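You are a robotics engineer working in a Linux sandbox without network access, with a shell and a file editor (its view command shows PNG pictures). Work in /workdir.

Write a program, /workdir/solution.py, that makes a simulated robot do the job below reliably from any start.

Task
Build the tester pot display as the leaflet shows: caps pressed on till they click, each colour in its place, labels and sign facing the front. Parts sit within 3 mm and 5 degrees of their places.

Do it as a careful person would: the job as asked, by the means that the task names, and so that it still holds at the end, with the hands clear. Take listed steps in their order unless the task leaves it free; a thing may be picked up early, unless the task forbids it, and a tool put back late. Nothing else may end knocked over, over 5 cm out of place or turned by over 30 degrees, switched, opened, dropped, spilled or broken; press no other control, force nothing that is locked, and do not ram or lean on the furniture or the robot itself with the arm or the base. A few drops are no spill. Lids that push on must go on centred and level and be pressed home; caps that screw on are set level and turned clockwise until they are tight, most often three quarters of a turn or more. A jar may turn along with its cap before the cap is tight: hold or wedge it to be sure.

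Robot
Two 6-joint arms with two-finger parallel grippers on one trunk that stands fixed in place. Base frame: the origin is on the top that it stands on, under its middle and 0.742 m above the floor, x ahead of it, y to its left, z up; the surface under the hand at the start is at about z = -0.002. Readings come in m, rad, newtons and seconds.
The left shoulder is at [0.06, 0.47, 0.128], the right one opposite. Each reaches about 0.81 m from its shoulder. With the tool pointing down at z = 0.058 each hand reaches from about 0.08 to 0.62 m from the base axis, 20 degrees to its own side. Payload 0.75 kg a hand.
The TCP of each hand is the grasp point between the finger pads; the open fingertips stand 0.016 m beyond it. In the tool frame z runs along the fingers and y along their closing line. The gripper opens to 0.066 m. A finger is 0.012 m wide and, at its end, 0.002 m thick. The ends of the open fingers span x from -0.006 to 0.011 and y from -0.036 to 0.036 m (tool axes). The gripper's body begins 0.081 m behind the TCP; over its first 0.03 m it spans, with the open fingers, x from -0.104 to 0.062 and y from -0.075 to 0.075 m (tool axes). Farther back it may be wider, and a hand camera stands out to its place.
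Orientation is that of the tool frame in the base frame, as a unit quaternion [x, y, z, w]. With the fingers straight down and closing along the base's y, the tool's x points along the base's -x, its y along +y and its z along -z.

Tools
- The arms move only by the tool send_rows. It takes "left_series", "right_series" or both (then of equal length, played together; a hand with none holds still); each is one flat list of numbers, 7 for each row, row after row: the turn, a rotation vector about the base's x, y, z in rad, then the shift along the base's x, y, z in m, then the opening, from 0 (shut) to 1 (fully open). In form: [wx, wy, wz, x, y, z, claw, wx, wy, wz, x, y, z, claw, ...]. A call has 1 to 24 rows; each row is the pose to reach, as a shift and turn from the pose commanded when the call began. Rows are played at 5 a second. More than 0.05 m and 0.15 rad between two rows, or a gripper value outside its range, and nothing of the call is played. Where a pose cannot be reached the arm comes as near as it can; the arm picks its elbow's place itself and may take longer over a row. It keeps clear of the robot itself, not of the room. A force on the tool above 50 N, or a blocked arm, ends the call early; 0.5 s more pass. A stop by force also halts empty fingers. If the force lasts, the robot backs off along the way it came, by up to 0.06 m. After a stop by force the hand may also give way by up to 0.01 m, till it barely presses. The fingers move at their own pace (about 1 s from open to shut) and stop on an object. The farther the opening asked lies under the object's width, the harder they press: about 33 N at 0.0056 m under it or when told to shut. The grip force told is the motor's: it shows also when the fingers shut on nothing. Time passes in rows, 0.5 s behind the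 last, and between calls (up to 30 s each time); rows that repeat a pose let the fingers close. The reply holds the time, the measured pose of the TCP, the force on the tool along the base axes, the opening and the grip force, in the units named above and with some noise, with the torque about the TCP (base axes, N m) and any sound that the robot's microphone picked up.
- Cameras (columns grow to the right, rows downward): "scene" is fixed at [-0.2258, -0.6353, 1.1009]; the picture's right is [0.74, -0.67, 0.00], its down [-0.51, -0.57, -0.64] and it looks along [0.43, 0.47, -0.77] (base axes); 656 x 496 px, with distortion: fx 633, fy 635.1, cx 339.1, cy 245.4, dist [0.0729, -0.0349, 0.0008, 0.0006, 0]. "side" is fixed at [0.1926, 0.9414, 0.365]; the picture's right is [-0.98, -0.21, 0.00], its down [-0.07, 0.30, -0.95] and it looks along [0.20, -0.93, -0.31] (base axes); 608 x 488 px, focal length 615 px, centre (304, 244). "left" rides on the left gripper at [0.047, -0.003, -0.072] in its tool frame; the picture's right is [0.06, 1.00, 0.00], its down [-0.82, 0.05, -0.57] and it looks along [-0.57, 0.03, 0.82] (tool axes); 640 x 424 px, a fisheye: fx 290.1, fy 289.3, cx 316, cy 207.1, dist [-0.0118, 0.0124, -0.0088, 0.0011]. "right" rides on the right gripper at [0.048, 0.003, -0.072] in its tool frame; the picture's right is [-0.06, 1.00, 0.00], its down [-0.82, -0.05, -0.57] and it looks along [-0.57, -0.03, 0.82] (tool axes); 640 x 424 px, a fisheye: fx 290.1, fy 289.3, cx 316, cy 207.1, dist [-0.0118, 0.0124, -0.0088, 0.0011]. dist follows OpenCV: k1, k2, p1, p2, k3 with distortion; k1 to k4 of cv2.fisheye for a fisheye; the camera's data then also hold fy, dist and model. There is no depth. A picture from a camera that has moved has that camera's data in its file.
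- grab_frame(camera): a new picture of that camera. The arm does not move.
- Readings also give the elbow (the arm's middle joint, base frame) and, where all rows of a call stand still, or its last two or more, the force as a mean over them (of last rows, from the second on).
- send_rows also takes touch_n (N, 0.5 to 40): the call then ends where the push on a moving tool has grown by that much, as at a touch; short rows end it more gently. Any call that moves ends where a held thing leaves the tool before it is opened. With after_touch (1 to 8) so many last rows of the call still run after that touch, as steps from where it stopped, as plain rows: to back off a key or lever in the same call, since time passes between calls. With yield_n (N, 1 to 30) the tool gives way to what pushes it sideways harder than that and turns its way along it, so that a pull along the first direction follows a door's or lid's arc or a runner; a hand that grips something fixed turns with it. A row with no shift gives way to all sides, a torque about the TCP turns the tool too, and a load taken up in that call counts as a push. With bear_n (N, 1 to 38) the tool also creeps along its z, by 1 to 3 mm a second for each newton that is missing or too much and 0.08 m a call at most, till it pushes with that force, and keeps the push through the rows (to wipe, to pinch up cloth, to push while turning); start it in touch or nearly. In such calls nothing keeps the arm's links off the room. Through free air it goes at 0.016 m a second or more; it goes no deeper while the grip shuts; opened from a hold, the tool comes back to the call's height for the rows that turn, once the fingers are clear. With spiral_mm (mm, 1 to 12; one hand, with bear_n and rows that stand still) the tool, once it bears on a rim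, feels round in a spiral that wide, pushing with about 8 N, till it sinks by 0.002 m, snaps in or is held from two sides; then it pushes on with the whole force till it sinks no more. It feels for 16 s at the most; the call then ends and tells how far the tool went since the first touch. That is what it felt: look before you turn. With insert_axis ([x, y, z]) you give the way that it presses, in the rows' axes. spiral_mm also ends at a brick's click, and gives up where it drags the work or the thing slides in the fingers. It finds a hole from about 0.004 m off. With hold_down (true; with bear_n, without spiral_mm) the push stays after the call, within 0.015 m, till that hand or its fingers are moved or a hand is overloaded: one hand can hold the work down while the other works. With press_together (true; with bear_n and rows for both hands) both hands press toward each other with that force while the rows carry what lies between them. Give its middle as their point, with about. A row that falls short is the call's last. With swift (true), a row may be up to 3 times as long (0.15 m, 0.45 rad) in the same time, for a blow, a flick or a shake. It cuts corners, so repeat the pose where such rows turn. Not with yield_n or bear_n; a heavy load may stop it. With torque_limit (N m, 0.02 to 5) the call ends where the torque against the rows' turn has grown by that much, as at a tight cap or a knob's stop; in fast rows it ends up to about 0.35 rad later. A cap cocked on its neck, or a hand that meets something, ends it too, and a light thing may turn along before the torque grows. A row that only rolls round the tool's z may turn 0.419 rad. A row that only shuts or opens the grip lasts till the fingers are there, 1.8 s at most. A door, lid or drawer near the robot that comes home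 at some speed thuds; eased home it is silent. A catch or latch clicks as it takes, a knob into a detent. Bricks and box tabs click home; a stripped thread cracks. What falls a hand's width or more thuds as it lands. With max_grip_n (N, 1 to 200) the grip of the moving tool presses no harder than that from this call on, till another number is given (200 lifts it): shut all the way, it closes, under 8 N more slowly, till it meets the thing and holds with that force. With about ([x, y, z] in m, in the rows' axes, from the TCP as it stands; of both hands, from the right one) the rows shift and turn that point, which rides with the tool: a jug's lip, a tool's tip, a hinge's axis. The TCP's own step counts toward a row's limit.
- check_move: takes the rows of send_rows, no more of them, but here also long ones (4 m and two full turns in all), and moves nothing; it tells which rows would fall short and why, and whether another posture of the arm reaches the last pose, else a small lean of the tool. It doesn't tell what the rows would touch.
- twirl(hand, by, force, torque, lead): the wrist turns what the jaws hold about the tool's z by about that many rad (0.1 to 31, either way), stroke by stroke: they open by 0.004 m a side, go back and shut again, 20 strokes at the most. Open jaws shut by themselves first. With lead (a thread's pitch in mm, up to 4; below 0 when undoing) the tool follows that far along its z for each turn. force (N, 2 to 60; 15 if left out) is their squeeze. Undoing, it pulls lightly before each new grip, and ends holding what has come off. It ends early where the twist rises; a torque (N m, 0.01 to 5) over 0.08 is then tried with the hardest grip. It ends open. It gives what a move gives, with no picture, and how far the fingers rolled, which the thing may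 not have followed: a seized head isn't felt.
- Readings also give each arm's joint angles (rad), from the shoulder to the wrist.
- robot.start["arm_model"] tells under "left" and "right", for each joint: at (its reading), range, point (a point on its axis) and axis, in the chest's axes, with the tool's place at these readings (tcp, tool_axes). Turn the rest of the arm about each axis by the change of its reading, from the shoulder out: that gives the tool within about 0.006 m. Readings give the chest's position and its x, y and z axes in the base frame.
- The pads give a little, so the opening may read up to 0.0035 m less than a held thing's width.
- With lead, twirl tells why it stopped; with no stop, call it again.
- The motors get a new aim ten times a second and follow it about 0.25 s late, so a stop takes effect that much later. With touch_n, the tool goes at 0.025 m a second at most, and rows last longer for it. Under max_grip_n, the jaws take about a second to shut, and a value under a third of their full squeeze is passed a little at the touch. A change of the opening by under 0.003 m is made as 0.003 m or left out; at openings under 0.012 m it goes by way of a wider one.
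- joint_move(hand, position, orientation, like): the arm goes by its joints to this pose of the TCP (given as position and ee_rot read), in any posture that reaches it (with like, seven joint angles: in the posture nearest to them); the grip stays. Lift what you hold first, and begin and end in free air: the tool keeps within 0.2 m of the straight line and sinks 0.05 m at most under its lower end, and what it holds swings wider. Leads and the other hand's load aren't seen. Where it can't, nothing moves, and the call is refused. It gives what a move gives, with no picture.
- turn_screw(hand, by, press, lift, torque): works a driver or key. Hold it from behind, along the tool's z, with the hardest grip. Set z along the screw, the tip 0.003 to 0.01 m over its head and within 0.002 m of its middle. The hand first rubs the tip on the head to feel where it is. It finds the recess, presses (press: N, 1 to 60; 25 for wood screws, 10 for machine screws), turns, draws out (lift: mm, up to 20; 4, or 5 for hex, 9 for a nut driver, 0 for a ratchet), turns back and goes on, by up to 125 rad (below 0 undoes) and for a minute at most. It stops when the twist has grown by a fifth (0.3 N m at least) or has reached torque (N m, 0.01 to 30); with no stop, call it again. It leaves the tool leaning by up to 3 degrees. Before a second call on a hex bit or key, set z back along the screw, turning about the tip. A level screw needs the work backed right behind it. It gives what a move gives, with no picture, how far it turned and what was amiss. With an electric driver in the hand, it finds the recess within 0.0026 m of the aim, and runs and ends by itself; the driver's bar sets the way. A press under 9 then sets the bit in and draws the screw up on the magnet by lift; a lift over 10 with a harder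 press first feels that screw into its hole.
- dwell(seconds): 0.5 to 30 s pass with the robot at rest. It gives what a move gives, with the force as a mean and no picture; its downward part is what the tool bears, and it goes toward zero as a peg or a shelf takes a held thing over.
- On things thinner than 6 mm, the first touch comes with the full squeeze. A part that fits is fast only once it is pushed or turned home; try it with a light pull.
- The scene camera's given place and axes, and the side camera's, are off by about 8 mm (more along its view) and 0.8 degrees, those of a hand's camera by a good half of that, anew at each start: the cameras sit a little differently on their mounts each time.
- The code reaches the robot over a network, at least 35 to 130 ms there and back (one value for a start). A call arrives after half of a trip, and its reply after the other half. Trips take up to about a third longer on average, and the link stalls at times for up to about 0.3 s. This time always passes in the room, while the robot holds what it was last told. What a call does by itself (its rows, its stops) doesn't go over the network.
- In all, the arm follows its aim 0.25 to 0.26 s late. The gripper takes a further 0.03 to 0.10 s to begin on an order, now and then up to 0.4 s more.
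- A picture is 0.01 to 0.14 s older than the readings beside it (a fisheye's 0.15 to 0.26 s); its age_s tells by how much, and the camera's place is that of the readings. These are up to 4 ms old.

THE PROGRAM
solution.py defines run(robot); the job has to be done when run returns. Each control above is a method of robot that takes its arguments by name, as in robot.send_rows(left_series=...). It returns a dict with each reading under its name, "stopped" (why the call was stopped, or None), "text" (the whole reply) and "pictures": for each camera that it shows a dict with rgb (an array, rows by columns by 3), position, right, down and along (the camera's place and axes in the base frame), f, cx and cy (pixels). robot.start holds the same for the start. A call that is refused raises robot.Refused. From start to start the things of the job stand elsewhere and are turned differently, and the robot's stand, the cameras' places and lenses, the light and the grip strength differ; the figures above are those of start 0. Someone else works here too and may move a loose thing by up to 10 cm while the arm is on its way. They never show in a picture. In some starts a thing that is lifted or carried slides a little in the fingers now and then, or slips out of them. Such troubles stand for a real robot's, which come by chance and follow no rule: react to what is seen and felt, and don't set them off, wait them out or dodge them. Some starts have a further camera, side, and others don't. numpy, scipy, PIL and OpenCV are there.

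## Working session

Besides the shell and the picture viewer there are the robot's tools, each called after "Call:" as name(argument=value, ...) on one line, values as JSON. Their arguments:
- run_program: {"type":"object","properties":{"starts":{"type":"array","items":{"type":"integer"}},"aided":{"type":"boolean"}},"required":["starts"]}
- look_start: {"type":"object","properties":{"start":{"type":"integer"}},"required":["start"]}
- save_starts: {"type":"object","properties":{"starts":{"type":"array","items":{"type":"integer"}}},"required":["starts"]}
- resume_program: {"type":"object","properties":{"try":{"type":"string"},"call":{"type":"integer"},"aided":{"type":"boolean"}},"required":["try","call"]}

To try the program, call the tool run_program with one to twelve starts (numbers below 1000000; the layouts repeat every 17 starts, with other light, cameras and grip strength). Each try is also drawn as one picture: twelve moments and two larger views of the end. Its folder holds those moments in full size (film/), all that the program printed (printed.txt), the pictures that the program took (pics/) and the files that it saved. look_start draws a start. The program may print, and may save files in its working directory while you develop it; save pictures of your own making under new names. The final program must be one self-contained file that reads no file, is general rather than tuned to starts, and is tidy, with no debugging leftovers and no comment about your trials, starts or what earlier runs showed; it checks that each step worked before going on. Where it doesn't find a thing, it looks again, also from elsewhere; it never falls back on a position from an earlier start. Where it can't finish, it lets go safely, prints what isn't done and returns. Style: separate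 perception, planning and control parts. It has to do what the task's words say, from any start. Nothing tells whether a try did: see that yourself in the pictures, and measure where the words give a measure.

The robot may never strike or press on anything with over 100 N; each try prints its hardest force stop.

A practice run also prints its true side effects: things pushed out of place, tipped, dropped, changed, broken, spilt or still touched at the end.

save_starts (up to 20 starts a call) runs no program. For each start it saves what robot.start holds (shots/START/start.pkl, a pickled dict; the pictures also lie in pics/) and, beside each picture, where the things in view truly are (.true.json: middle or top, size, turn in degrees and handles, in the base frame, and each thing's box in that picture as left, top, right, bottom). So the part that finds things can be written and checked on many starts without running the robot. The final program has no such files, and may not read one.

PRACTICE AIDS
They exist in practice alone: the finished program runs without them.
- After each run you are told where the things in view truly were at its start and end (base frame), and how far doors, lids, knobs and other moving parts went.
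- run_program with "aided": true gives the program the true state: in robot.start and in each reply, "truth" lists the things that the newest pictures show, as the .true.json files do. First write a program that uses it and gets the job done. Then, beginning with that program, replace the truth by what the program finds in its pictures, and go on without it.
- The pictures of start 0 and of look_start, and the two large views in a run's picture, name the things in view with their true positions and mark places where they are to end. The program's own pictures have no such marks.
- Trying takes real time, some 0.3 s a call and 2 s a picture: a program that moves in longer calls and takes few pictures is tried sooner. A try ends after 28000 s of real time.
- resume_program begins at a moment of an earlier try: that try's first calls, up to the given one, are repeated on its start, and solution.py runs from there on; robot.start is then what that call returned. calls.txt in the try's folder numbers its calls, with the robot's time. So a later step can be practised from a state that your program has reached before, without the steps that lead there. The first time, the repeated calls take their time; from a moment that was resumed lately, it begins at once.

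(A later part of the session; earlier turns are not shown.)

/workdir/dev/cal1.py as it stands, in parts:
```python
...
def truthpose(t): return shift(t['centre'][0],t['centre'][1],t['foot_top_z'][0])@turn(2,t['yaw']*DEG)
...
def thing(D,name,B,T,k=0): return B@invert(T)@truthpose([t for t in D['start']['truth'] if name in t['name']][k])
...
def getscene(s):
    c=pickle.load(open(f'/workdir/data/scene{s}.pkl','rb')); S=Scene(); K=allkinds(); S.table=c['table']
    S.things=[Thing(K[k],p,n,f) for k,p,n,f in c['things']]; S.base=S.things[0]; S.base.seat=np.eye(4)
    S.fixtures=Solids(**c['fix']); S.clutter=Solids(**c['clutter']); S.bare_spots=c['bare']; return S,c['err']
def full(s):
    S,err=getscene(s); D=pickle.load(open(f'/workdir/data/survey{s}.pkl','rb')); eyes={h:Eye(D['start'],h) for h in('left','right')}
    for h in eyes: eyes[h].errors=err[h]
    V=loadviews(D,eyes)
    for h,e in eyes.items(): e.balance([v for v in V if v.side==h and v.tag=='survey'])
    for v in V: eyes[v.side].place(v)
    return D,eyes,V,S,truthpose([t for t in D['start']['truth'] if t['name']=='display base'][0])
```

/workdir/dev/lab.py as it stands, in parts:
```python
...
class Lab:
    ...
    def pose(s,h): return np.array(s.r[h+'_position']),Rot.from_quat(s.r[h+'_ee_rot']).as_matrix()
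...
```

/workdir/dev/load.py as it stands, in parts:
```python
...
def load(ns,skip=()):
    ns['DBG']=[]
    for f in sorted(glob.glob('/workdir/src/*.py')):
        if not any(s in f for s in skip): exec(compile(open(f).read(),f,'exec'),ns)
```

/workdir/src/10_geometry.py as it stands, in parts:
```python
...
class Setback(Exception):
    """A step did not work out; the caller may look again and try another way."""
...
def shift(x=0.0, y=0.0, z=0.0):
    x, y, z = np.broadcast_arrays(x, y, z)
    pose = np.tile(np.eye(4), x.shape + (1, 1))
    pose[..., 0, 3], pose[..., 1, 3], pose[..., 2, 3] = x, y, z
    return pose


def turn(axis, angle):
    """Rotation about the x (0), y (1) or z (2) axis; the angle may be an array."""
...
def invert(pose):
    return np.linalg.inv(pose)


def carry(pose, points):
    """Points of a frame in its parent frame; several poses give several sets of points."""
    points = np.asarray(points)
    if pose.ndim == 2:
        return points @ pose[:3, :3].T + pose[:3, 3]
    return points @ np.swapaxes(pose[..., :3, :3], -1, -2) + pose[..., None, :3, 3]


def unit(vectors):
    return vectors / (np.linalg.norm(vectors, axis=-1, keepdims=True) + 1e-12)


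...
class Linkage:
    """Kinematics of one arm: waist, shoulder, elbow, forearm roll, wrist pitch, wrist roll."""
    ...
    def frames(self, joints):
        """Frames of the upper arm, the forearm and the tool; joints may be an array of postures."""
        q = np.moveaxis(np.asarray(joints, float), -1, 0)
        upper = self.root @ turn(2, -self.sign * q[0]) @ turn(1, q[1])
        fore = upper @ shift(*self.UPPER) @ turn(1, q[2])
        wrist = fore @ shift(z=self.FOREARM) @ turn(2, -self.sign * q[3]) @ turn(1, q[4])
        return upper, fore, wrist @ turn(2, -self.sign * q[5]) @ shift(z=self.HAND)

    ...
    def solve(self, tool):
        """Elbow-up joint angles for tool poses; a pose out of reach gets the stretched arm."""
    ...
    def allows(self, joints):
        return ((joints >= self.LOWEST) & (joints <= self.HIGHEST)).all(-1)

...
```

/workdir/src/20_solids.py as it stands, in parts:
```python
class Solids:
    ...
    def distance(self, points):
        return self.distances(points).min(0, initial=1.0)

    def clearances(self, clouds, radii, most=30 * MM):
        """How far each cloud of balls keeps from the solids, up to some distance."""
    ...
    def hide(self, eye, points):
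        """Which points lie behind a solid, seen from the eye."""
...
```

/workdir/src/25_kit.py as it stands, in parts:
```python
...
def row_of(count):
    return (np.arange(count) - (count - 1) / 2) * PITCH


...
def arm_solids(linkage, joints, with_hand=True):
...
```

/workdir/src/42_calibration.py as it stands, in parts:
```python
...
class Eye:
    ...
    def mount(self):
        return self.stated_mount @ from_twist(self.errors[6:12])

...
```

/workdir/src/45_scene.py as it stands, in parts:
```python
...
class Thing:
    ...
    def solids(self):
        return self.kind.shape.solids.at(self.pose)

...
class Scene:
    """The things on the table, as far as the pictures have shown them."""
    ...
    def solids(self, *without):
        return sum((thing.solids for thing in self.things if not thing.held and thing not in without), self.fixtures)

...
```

View /workdir/view/a.png

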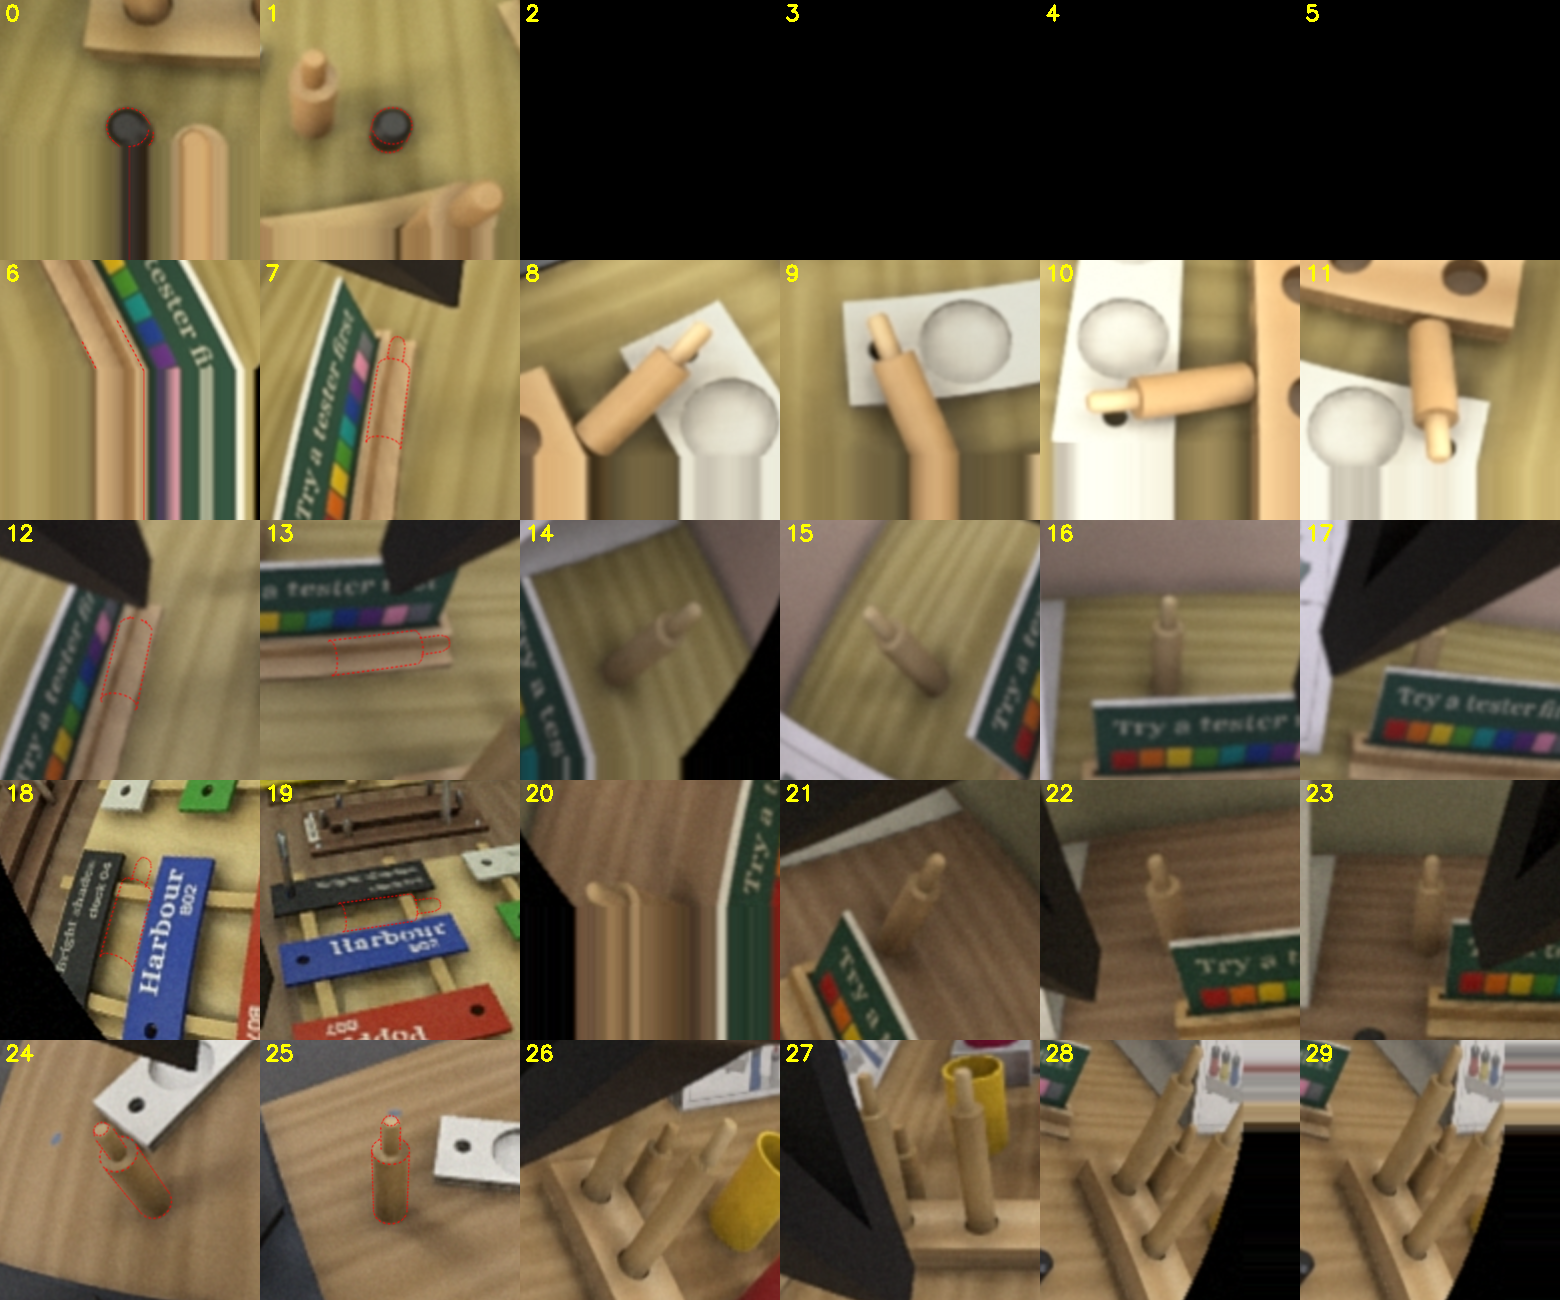

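```bash
cd /workdir
cat > src/50_grips.py <<'E'


# ======================================================================================
# Planning: the hand's room and the ways to hold each kind of thing
# ======================================================================================

DOWNWARD = np.diag([-1.0, 1, -1, 1])
PADS = np.array([3, 0, 8]) * MM
FULL_GAP = 66 * MM


def finger_points(gap):
    """Points on the edges of both fingers, in the tool frame."""
    depth = np.array([16.4, 10, 3, -5, -14, -24, -35])
    back = 14 - depth
    inner, outer = np.maximum(0.1 * back + 0.2, 0), np.maximum(2.7 + 0.44 * back, 2)
    near, far = 8.9 + 0.2 * back, -2.2 - 0.36 * back
    points = np.vstack([np.c_[x, y, depth] for x in (near, far) for y in (inner, outer)]
                       + [np.c_[(near + far) / 2, outer, depth]]) * MM + [0, gap / 2, 0]
    return np.r_[points, points * [1, -1, 1]]


def hand_balls(gap):
    """Centres and radii of balls that cover the rest of the hand, in the tool frame."""
    half = gap / 2 / MM
    pairs = [(14, half + 19, -52, 17), (-12, half + 19, -50, 15), (-20, half + 22, -70, 17), (8, half + 26, -74, 16),
             (-12, 58, -98, 19), (12, 58, -98, 19), (0, 24, -101, 21), (-92, 11, -103, 19), (-66, 11, -103, 20),
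             (-84, 8, -130, 21), (0, 28, -135, 28), (48, 6, -86, 16)]
    balls = np.array([(x, side * y, z, radius) for x, y, z, radius in pairs for side in (-1, 1)]
                     + [(0, 0, -101, 21), (-36, 0, -112, 26), (28, 0, -108, 22), (0, 0, -170, 34)]) * MM
    return balls[:, :3], balls[:, 3]


class Grips:
    """Tool poses in a thing's frame. Each row holds the poses that its symmetry makes alike."""

    def __init__(self, width, spots, tilts, turns, alike, slants=(0,)):
        self.width = width
        self.symmetries = turn(2, np.arange(alike) * 2 * np.pi / alike)
        holds, costs = [], []
        for (x, z, cost), tilt, way, slant in itertools.product(spots, tilts, range(turns), slants):
            holds.append(shift(x * MM, 0, z * MM) @ turn(2, way * 2 * np.pi / turns / alike) @ turn(1, -tilt * DEG)
                         @ turn(0, slant * DEG) @ DOWNWARD @ shift(*-PADS))
            costs.append(cost + (tilt / 70) ** 2 + abs(slant) * 0.6)
        self.holds, self.costs = self.symmetries @ np.array(holds)[:, None], np.array(costs)

    @property
    def open_gap(self):
        return min(self.width + 18 * MM, FULL_GAP)

    @property
    def release_gap(self):
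        return min(self.width + 10 * MM, FULL_GAP)


def both_ways(*values):
    return sorted({sign * value for value in values for sign in (-1, 1)})


def along(*spots):
    return [(sign * x, z, cost) for x, z, cost in spots for sign in ((-1, 1) if x else (1,))]


STEEP, FLAT = both_ways(0, 10, 20, 30, 42, 55), both_ways(70, 90, 110, 135)
GRIPS = {
    POT: Grips(42 * MM, [(0, 45, 0)], STEEP + FLAT, turns=30, alike=1),
    CAP: Grips(2 * CAP_RADIUS, [(0, 12.5, 0)], STEEP + FLAT, turns=1, alike=30),
    ARCH: Grips(ARCH_WIDTH, along((0, 74, 0), (25, 74, 0.8), (50, 74, 2.5)), STEEP + [-70, 70], turns=1, alike=2),
    SIGN: Grips(SIGN_SIZE[1], along((0, 57, 0), (30, 57, 0.5), (60, 57, 1.5)), STEEP + both_ways(70, 90), turns=2,
                alike=1, slants=both_ways(0, 4, 8)),
    **{kind: Grips(SHELF_WIDTH, along((0, 11, 0), (20, 11, 1.2)), STEEP, turns=1, alike=2) for kind in SHELVES.values()},
    **{kind: Grips(2 * POST_RADIUS, [(0, (kind.height - PEG_LENGTH) / MM - drop, cost) for drop, cost in ((8, 0), (18, 0.2))],
                   STEEP + FLAT, turns=1, alike=30) for kind in POSTS.values()},
}
E
cat > src/55_planner.py <<'E'


# ======================================================================================
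# Planning: grasps, staging places, viewpoints and paths
# ======================================================================================

@dataclass
class Transfer:
    """Pick a thing with one arm and take it to its goal, to a staging place, or to the other hand."""
    side: str
    hold: np.ndarray
    cost: float
    stage: np.ndarray = None
    other_hold: np.ndarray = None


class Planner:
    BACK_OFF, RISE = 50 * MM, 35 * MM

    def __init__(self, scene, arms):
        self.scene, self.arms = scene, arms
        self.random = np.random.default_rng(0)

    def obstacles(self, side, *without):
        other = self.arms["right" if side == "left" else "left"]
        return self.scene.solids(*without) + self.scene.clutter + arm_solids(other.linkage, other.joints)

    # ---- how good a posture is

    def strain(self, side, tools):
        """Joint angles for tool poses, and a cost that grows toward the arm's limits."""
        linkage = self.arms[side].linkage
        joints = linkage.solve(tools)
        room = np.minimum(joints - linkage.LOWEST, linkage.HIGHEST - joints)
        cost = (np.maximum(1 - room / [0.3, 0.3, 0.45, 0.3, 0.3, 0.3], 0) ** 2).sum(-1) + (joints[..., 3] / 2.2) ** 2
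        return joints, np.where(linkage.allows(joints), cost, np.inf)

    def clearance(self, side, joints, gap, obstacles, load=None):
        """Least distance of the arm, with any load's points, from the obstacles, the table and itself."""
        linkage = self.arms[side].linkage
        upper, fore, tools = linkage.frames(joints)
        centres, radii = hand_balls(gap)
        fingers, hand = carry(tools, finger_points(gap)), carry(tools, centres)
        forearm = carry(fore, np.linspace(0, linkage.FOREARM, 8)[:, None] * UP)
        upper_arm = carry(upper, np.linspace(0.05, 0.3, 6)[:, None] * UP)
        bodies = [(fingers, 0.0), (hand, radii), (forearm, 33 * MM)]
        bodies += [] if load is None else [(carry(tools, load), 0.0)]
        room = [obstacles.clearances(*body) for body in bodies]
        room += [(points[..., 2] - radius).min(1) - self.scene.table + (4 * MM if points is fingers else 0)
                 for points, radius in bodies]
        wide = centres[:, 0] < -0.05
        for link, body, radius in ((forearm[:, :6], hand[:, wide], 36 * MM), (upper_arm, hand, 55 * MM)):
            room.append(np.linalg.norm(link[:, None] - body[:, :, None], axis=-1).min((1, 2)) - radius)
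        return np.min(room, 0)

    def hold_costs(self, side, thing, tools, gap):
        """Cost of each tool pose for taking or leaving a thing: with the way in, and the way up."""
        shape, tools = tools.shape[:-2], tools.reshape(-1, 4, 4)
        obstacles = self.obstacles(side, thing)
        ways = [tools, tools @ shift(z=-self.BACK_OFF / 2), shift(z=self.RISE) @ tools, tools @ shift(z=-self.BACK_OFF)]
        postures = [self.strain(side, way) for way in ways]
        costs = np.max([cost for _, cost in postures], 0) + (np.arccos(-tools[:, 2, 2].clip(-1, 1)) / (75 * DEG)) ** 2
        room = np.full(len(tools), np.inf)
        for joints, _ in postures:
            live = np.flatnonzero(np.isfinite(costs) & (room > 1.5 * MM))
            room[live] = np.minimum(room[live], self.clearance(side, joints[live], gap, obstacles))
        costs += 2 * np.maximum(1 - room / (12 * MM), 0) ** 2
        return np.where(room > 1.5 * MM, costs, np.inf).reshape(shape)

    # ---- getting a thing from where it is to where it belongs

    def grip_costs(self, side, thing, pose, gap, rows=None):
        grips = GRIPS[thing.kind]
        holds = grips.holds if rows is None else grips.holds[rows]
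        return self.hold_costs(side, thing, pose @ holds, gap)

    def transfer(self, thing, goal, shunned=()):
        """The best next pick for a thing; `shunned` lists (side, tool pose) of picks that have failed."""
        grips, starts, ends = GRIPS[thing.kind], {}, {}
        for side in self.arms:
            starts[side] = self.grip_costs(side, thing, thing.pose, grips.open_gap) + grips.costs[:, None]
            for tool in (tool for failed_side, tool in shunned if failed_side == side):
                starts[side] += 3.0 * (np.abs(thing.pose @ grips.holds - tool).max((-1, -2)) < 0.3)
            ends[side] = self.grip_costs(side, thing, goal, grips.release_gap).min(1)
        plans = [self.choose(side, grips, starts[side] + ends[side][:, None]) for side in self.arms]
        if min(plan.cost for plan in plans) > 4:
            ends = {side: costs + grips.costs for side, costs in ends.items()}
            plans += self.hand_overs(thing, starts, ends) if thing.kind in (SIGN, ARCH) else []
            plans += self.stagings(thing, starts, ends) if thing.kind not in (SIGN, ARCH) else []
        plan = min(plans, key=lambda each: each.cost)
        if not np.isfinite(plan.cost):
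            raise Setback(f"no way was found to take the {thing.name} to its place")
        return plan

    @staticmethod
    def choose(side, grips, costs):
        return Transfer(side, grips.holds.reshape(-1, 4, 4)[costs.argmin()], costs.min())

    @staticmethod
    def best_rows(costs, count=24):
        return np.argsort(costs)[:min(count, np.isfinite(costs).sum())]

    def free_places(self, thing, count=10):
        """Upright poses on the bare table, with room round them, as near as may be to both arms."""
        kind, spots = thing.kind, self.scene.bare_spots
        points = np.c_[spots, np.full(len(spots), self.scene.table + 12 * MM)]
        obstacles = self.scene.solids(thing) + self.scene.clutter
        room = obstacles.distance(points)
        far = np.array([np.linalg.norm(spots - arm.linkage.shoulder[:2], axis=1) for arm in self.arms.values()])
        unwanted = np.maximum(far.max(0), 0.52) + np.maximum(0.3 - far.min(0), 0) - 2 * np.minimum(room, 0.07)
        unwanted[room < 35 * MM] = np.inf
        yaws = np.arange(0, 2 * np.pi / len(GRIPS[kind].symmetries), 2 * np.pi / 15 if kind is POT else 15 * DEG)
        places = []
        while len(places) < count and np.isfinite(unwanted.min(initial=np.inf)):
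            spot = spots[unwanted.argmin()]
            unwanted[np.linalg.norm(spots - spot, axis=1) < 45 * MM] = np.inf
            poses = shift(*spot, self.scene.table) @ turn(2, yaws)
            poses = poses[obstacles.clearances(carry(poses, kind.skin), 0.0) > 12 * MM]
            places += [poses] if len(poses) else []
        return np.concatenate(places) if places else np.zeros((0, 4, 4))

    def stagings(self, thing, starts, ends):
        """Picks that stand a thing on the table, where another grip or the other arm takes it on."""
        grips, places = GRIPS[thing.kind], self.free_places(thing)
        first, second = {}, np.full(len(places), 12.0 if not thing.upright else np.inf)
        for side in self.arms:
            rows = self.best_rows(starts[side].min(1))
            first[side] = rows, (self.grip_costs(side, thing, places[:, None, None], grips.release_gap, rows).min(2)
                                 + starts[side].min(1)[rows])
            rows = self.best_rows(ends[side])
            onward = self.grip_costs(side, thing, places[:, None, None], grips.open_gap, rows).min(2) + ends[side][rows]
            second = np.minimum(second, onward.min(1, initial=np.inf))
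        plans = []
        for side, (rows, costs) in first.items():
            costs = costs + second[:, None]
            if costs.size:
                place, row = np.unravel_index(costs.argmin(), costs.shape)
                hold = grips.holds[rows[row], starts[side][rows[row]].argmin()]
                plans.append(Transfer(side, hold, 2.5 + 0.7 * costs.min(), places[place]))
        return plans

    def hand_overs(self, thing, starts, ends):
        """Picks that bring a thing to where the other hand can take it in the air."""
        grips, plans = GRIPS[thing.kind], []
        x, y, z, yaw = (axis.ravel() for axis in np.meshgrid((0.2, 0.3), (-0.15, 0, 0.15), (0.2, 0.26), np.arange(12) * 30 * DEG))
        places = shift(x, y, z) @ turn(2, yaw)
        places = places[self.scene.solids(thing).clearances(carry(places, thing.kind.skin), 0.0) > 25 * MM]
        centres, radii = hand_balls(grips.open_gap)
        points = np.r_[centres, finger_points(grips.open_gap)[::3]]
        radii = np.r_[radii, np.full(len(points) - len(radii), 4 * MM)]
        for giver, taker in itertools.permutations(self.arms):
            start, end = starts[giver].ravel(), np.repeat(ends[taker], len(grips.symmetries))
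            given, taken = self.best_rows(start, 60), self.best_rows(end, 60)
            holds = grips.holds.reshape(-1, 4, 4)
            if not len(given) or not len(taken):
                continue
            clouds = carry(holds[taken], points)
            apart = np.array([(np.linalg.norm(cloud[:, None] - clouds[:, None], axis=-1) - radii - radii[:, None]).min((1, 2))
                              for cloud in carry(holds[given], points)])
            giving, taking = (self.hold_costs(side, thing, places[:, None] @ holds[rows], grips.open_gap) + costs[rows]
                              for side, rows, costs in ((giver, given, start), (taker, taken, end)))
            costs = giving[:, :, None] + taking[:, None] + np.where(apart > 12 * MM, 15 * MM / np.abs(apart), np.inf)
            place, first, second = np.unravel_index(costs.argmin(), costs.shape)
            plans.append(Transfer(giver, holds[given[first]], 3 + 0.7 * costs.min(), places[place], holds[taken[second]]))
        return plans

    def placing(self, side, thing, hold, goal):
        """Of the poses that look like the goal, the one that this hold reaches best."""
        grips = GRIPS[thing.kind]
        goals = goal @ grips.symmetries
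        costs = self.hold_costs(side, thing, goals @ hold, grips.release_gap)
        swing = np.abs(self.arms[side].linkage.solve(goals @ hold) - self.arms[side].joints).max(1)
        if not np.isfinite(costs.min()):
            raise Setback(f"the {thing.name} cannot be set down from this hold")
        return goals[(costs + 0.1 * swing).argmin()]

    # ---- looking

    def viewpoint(self, points, distance, normals=None, earlier=(), sides=None, without=()):
        """An arm and a posture from which its camera sees most of some points, from a new direction."""
        target, options = points.mean(0), []
        way, tilt, reach = (axis.ravel() for axis in np.meshgrid(np.arange(24) * 15, (0, 18, 36, 52), (1, 1.3, 1.7)))
        hiding = self.scene.solids(*without)
        for side in sides or [side for side, arm in self.arms.items() if not arm.held]:
            arm = self.arms[side]
            sight = arm.eye.mount[:3, 3] + distance * reach[:, None] * [-np.sin(17 * DEG), 0, np.cos(17 * DEG)]
            tools = shift(*target) @ turn(2, way * DEG) @ turn(1, -tilt * DEG) @ DOWNWARD @ shift(*-sight.T)
            joints, costs = self.strain(side, tools)
            costs += 1.5 * (reach - 1) + ((tilt - 22) / 45) ** 2 + 0.15 * np.abs(joints - arm.joints).max(1)
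            costs += 0.6 * arm.parked
            eyes = (tools @ arm.eye.mount)[:, :3, 3]
            for view in earlier:
                costs += 3 * np.maximum(unit(eyes - target) @ unit(view.eye - target) - 0.6, 0) / 0.4
            live = self.best_rows(costs, 70)
            for index in live[self.clearance(side, joints[live], FULL_GAP, self.obstacles(side)) > 18 * MM]:
                seen = ~hiding.hide(eyes[index], points) * 1.0
                if normals is not None:
                    seen *= np.clip(2 * (unit(eyes[index] - points) * normals).sum(1) - 0.2, 0, 1)
                options.append((costs[index] + 5 * (1 - seen.mean()), side, joints[index]))
        if not options:
            raise Setback("no camera can be brought near that place")
        return min(options, key=lambda option: option[0])[1:]

    # ---- moving

    def raised(self, side, joints, height):
        linkage = self.arms[side].linkage
        lifted = linkage.solve(shift(z=height) @ linkage.tool(joints))
        return lifted if linkage.allows(lifted) else joints + np.array([0, -2.5, 1, 0, 0.5, 0]) * height

    def path(self, side, goal, gap, load=None, without=()):
        """Postures to go through, in straight lines of the joints, from where an arm is to a goal."""
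        arm, obstacles = self.arms[side], self.obstacles(side, *without)
        start, heights = arm.joints, (0, 0.04, 0.09, 0.15, 0.22)
        ends = self.clearance(side, np.array([start, goal]), gap, obstacles, load)
        routes = [[self.raised(side, end, height) for end, height in ((start, first), (goal, second)) if height]
                  for first, second in itertools.product(heights, heights)]
        for count in range(150):
            first, second = (self.raised(side, end, self.random.choice(heights)) for end in (start, goal))
            middle = first + self.random.random(6) * (second - first) + self.random.normal([0, -0.3, 0, 0, 0, 0], 0.35)
            routes.append([first, middle, second])
        routes = [np.array([start, *vias, goal]) for vias in routes if all(arm.linkage.allows(via) for via in vias)]
        weights = np.array([1, 1, 1, 0.5, 0.5, 0.4])
        for route in sorted(routes, key=lambda each: (np.abs(np.diff(each, axis=0) * weights).max(1) + 0.3).sum()):
            joints = np.vstack([np.linspace(a, b, int(np.abs((b - a) * weights).max() / 0.025) + 2)
                                for a, b in zip(route, route[1:])])
            steps = np.abs(np.diff(joints, axis=0) * weights).max(1) * 0.4
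            run = np.r_[0, np.cumsum(steps)]
            margin = np.min([ends[0] - 2 * MM + 0.12 * run, ends[1] - 2 * MM + 0.12 * (run[-1] - run)], 0).clip(None, 0.022)
            if all((self.clearance(side, joints[part], gap, obstacles, load) >= margin[part]).all()
                   for part in (slice(0, None, 5), slice(None))):
                return [via for before, via in zip(route, route[1:]) if np.abs(via - before).max() > 1e-3]
        raise Setback(f"no clear way was found for the {side} arm")
E
cat > src/48_leaflet.py <<'E'


# ======================================================================================
# The leaflet's steps
# ======================================================================================

SOCKET_DEPTH, RECESS_DEPTH, SLOT_DEPTH = 20 * MM, 4 * MM, 10 * MM


@dataclass(eq=False)
class Step:
    """A part's seat on the base, the part that carries it, and how far it goes in."""
    name: str
    kind: Kind
    seat: np.ndarray
    support: str
    depth: float


def leaflet_steps():
    def pots(names, y, z, support):
        return [Step(name, POT, shift(x, y, z - RECESS_DEPTH), support, RECESS_DEPTH)
                for name, x in zip(names, row_of(len(names)))]

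    def pair(kind, socket, z, support, depth):
        return [Step(kind.name, kind, shift(side * socket[0], socket[1], z), support, depth) for side in (-1, 1)]

    def single(kind, y, z, support, depth):
        return [Step(kind.name, kind, shift(0, y, z), support, depth)]

    names, foot = list(PAINTS), BASE_SIZE[2] - SOCKET_DEPTH
    low, high = (foot + post - PEG_LENGTH + SHELF_THICKNESS for post in (SHORT_POST, LONG_POST))
    stub = PEG_LENGTH - SHELF_THICKNESS
    return (pots(names[:4], FRONT_ROW, BASE_SIZE[2], "base")
            + pair(POSTS["short post"], SHORT_SOCKET, foot, "base", SOCKET_DEPTH)
            + single(SHELVES["long shelf"], SHORT_SOCKET[1], low - SHELF_THICKNESS, "base", PEG_LENGTH)
            + pair(CAP, SHORT_SOCKET, low, "long shelf", stub)
            + pots(names[4:7], SHORT_SOCKET[1], low, "long shelf")
            + pair(POSTS["long post"], LONG_SOCKET, foot, "base", SOCKET_DEPTH)
            + single(SHELVES["short shelf"], LONG_SOCKET[1], high - SHELF_THICKNESS, "base", PEG_LENGTH)
            + pots(names[7:], LONG_SOCKET[1], high, "short shelf")
            + single(ARCH, LONG_SOCKET[1], high, "short shelf", stub)
            + single(SIGN, LONG_SOCKET[1], high + ARCH_HEIGHT - SLOT_DEPTH, "arch", SLOT_DEPTH))
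E
cd dev; export OMP_NUM_THREADS=1; cat > plan1.py <<'E'
from cal1 import *
from types import SimpleNamespace as NS
def park(h): s=1 if h=='left' else -1; return shift(.24,.5*s,.25)@turn(2,.15*s)@DOWNWARD
for s in map(int,sys.argv[1:]):
    S,err=getscene(s); D=pickle.load(open(f'/workdir/shots/{s}/start.pkl','rb')); tr=pickle.load(open(f'/workdir/data/survey{s}.pkl','rb'))['start']['truth']
    T=truthpose([t for t in tr if t['name']=='display base'][0]); G=S.base.pose@invert(T)
    S.things=[t for t in S.things if t.name!='short post']+[Thing(POSTS['short post'],G@(truthpose(u) if u['tilt']==0 else shift(*u['centre'])@turn(2,np.pi/2)@turn(1,71*DEG)@shift(z=-.0385)),'short post') for u in tr if u['name']=='short post']
    arms={h:NS(linkage=Linkage(h),joints=Linkage(h).solve(park(h)),held=None,parked=True) for h in('left','right')}
    P=Planner(S,arms); out=[]; t0=time.time()
    for st in leaflet_steps():
        th=[t for t in S.things if t.name==st.name and t.seat is None][0]; goal=S.base.pose@st.seat; o=st.name[:2]+st.name[-1]+':'
        for k in range(3):
            try: p=P.transfer(th,goal)
            except Setback: o+='FAIL'; break
            tilt=np.degrees(np.arccos(-p.hold[2,2])); o+='%s%.0f/%.1f'%(p.side[0].upper(),tilt,p.cost)
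            if p.stage is None: break
            if p.other_hold is not None: o+='~%.0f'%np.degrees(np.arccos(-p.other_hold[2,2])); break
            th.pose=p.stage; o+='>'
        th.pose=goal; th.seat=st.seat; out.append(o)
    print(s,'%.0fs'%(time.time()-t0),' '.join(out),flush=True)
E
(python plan1.py 0 1 2 3 4 5 6 7 8 > /tmp/a.txt 2>&1 &  python plan1.py 9 10 11 12 13 14 15 16 > /tmp/b.txt 2>&1; wait); cat /tmp/a.txt /tmp/b.txt
```

```text
0 3s red:L0/0.0 ore:L0/0.0 yew:L0/0.0 grn:L0/0.0 sht:R42/2.0 sht:R10/0.1 lof:R20/0.9 cap:R55/3.4 cap:R0/1.0 tel:L0/0.0 ble:L10/0.1 pue:L0/0.0 lot:R42/1.9 lot:R10/0.1 shf:R30/1.3 pik:L0/0.0 gry:L10/0.1 arh:L10/0.1 sin:R42/1.7
1 3s red:L20/0.2 ore:L0/0.0 yew:L0/0.0 grn:L0/0.0 sht:R0/0.0 sht:R20/0.2 lof:R0/0.4 cap:R0/1.1 cap:R20/1.6 tel:L10/0.1 ble:L0/0.0 pue:L0/0.0 lot:R0/0.0 lot:R10/0.1 shf:R0/0.5 pik:L10/0.1 gry:L0/0.0 arh:L10/0.1 sin:R10/0.5
2 2s red:L20/0.3 ore:L42/2.0 yew:R0/0.0 grn:L55/3.8 sht:R0/0.0 sht:R0/0.0 lof:R0/0.4 cap:R0/1.0 cap:R0/1.3 tel:L20/0.2 ble:R42/1.1 pue:R42/1.2 lot:R10/0.1 lot:R20/0.2 shf:R20/1.1 pik:L20/0.3 gry:R20/0.3 arh:L30/0.7 sin:R55/2.2
3 3s red:L10/0.1 ore:L0/0.0 yew:L0/0.0 grn:L0/0.0 sht:R0/0.0 sht:R0/0.0 lof:R0/0.4 cap:R0/1.2 cap:R0/1.1 tel:L20/0.3 ble:L20/0.6 pue:L10/0.1 lot:R0/0.0 lot:R0/0.0 shf:R0/0.5 pik:L42/1.1 gry:R30/0.5 arh:L30/5.4~30 sin:R10/0.1
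4 2s red:L10/0.1 ore:L30/1.0 yew:R10/0.1 grn:R55/3.2 sht:R10/0.1 sht:R10/0.1 lof:R0/0.4 cap:R0/1.2 cap:R0/1.0 tel:L20/0.3 ble:R30/0.6 pue:R10/0.1 lot:R10/0.2 lot:R0/0.0 shf:R10/0.7 pik:L42/1.3 gry:R10/0.2 arh:L55/2.1 sin:R55/3.4
5 2s red:L10/0.1 ore:L10/0.1 yew:R0/0.0 grn:L30/0.6 sht:R0/0.0 sht:R20/0.2 lof:R0/0.4 cap:R0/1.0 cap:R20/1.6 tel:L0/0.1 ble:L10/0.1 pue:L10/0.1 lot:R10/0.1 lot:R30/0.5 shf:R30/1.5 pik:L0/0.0 gry:L10/0.1 arh:L10/0.1 sin:R55/2.5
6 2s red:L0/0.0 ore:L0/0.0 yew:L0/0.0 grn:L10/0.1 sht:R42/1.4 sht:R0/0.0 lof:L0/0.4 cap:R42/2.7 cap:R10/1.3 tel:L10/0.1 ble:L10/0.1 pue:L20/0.4 lot:R42/1.3 lot:R10/0.1 shf:R30/1.3 pik:L20/0.2 gry:L30/0.6 arh:L42/1.2 sin:R42/1.7
7 3s red:L0/0.0 ore:L0/0.0 yew:L0/0.0 grn:L0/0.0 sht:L20/0.2 sht:R0/0.0 lof:R0/0.5 cap:R20/1.9 cap:R0/1.0 tel:L10/0.1 ble:L0/0.0 pue:L10/0.1 lot:R10/0.1 lot:R0/0.0 shf:R0/0.5 pik:L10/0.1 gry:L10/0.1 arh:L10/1.4 sin:R20/0.3
8 3s red:L0/0.0 ore:L0/0.0 yew:L10/0.1 grn:L20/0.2 sht:R0/0.0 sht:R20/0.5 lof:R10/0.8 cap:R0/1.0 cap:R30/1.9 tel:L0/0.0 ble:L0/0.0 pue:L10/0.1 lot:R20/0.2 lot:R42/1.1 shf:R55/3.6 pik:L0/0.0 gry:L0/0.0 arh:L0/0.0 sin:R30/4.8~30
9 3s red:L0/0.0 ore:L0/0.0 yew:L0/0.0 grn:L0/0.0 sht:R10/0.1 sht:R10/0.3 lof:R0/0.4 cap:R10/1.3 cap:R0/1.1 tel:L0/0.0 ble:L10/0.1 pue:L0/0.0 lot:R0/0.0 lot:R0/0.0 shf:R0/0.6 pik:L20/0.2 gry:L10/0.1 arh:L20/0.4 sin:R20/0.7
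10 3s red:L0/0.0 ore:L0/0.0 yew:L0/0.0 grn:L0/0.0 sht:R20/0.2 sht:R10/0.1 lof:R20/1.4 cap:R20/1.7 cap:R10/1.3 tel:L0/0.0 ble:L0/0.0 pue:L0/0.0 lot:R10/0.1 lot:R0/0.0 shf:R0/0.5 pik:L10/0.1 gry:L0/0.0 arh:L10/0.2 sin:R42/1.4
11 3s red:L10/0.1 ore:L20/0.3 yew:R0/0.0 grn:L42/1.9 sht:R10/0.2 sht:R0/0.0 lof:R0/0.4 cap:R20/1.6 cap:R0/1.1 tel:L30/0.7 ble:L42/1.2 pue:R30/0.5 lot:R20/0.3 lot:R0/0.0 shf:R10/0.7 pik:L42/2.4 gry:R30/0.5 arh:L70/4.5 sin:R30/0.8
12 3s red:L10/0.1 ore:L20/0.4 yew:R20/0.2 grn:L42/1.2 sht:R0/0.1 sht:R30/1.5 lof:R0/0.4 cap:R0/1.1 cap:R10/1.3 tel:L10/0.1 ble:L10/0.2 pue:L20/0.5 lot:R10/0.1 lot:R20/0.2 shf:R30/1.6 pik:L10/0.1 gry:L10/0.2 arh:L20/0.3 sin:R20/4.9~30
13 3s red:L0/0.0 ore:L10/0.1 yew:L20/0.2 grn:L30/0.6 sht:R10/0.1 sht:R0/0.0 lof:R0/0.4 cap:R0/1.0 cap:R0/1.0 tel:L0/0.1 ble:L10/0.1 pue:L20/0.3 lot:R10/0.1 lot:R10/0.2 shf:R42/2.6 pik:L0/0.0 gry:L10/0.1 arh:L10/0.1 sin:R20/4.9~30
14 3s red:L30/0.5 ore:L30/0.6 yew:R0/0.0 grn:L20/0.5 sht:R0/0.0 sht:R0/0.0 lof:R0/0.4 cap:R0/1.0 cap:R0/1.0 tel:R10/0.1 ble:R20/0.2 pue:R20/0.3 lot:R0/0.0 lot:R0/0.0 shf:R0/0.5 pik:R42/1.1 gry:R10/0.1 arh:L30/5.3~30 sin:R30/2.3
15 3s red:L30/0.6 ore:L20/0.3 yew:L10/0.1 grn:L0/0.0 sht:R0/0.0 sht:R42/1.0 lof:R20/0.9 cap:R0/1.0 cap:R42/2.6 tel:L20/0.2 ble:L10/0.1 pue:L0/0.0 lot:R0/0.0 lot:R30/0.5 shf:L0/0.6 pik:L10/0.1 gry:L0/0.0 arh:L10/0.1 sin:R0/5.9~42
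16 2s red:L0/0.0 ore:L0/0.0 yew:L0/0.0 grn:L0/0.0 sht:R30/0.8 sht:R10/0.1 lof:R20/1.0 cap:R30/2.2 cap:R0/1.0 tel:L10/0.4 ble:L0/0.0 pue:L0/0.0 lot:R20/0.2 lot:R0/0.0 shf:R10/0.7 pik:L30/0.6 gry:L20/0.3 arh:L42/1.7 sin:R30/0.7
```

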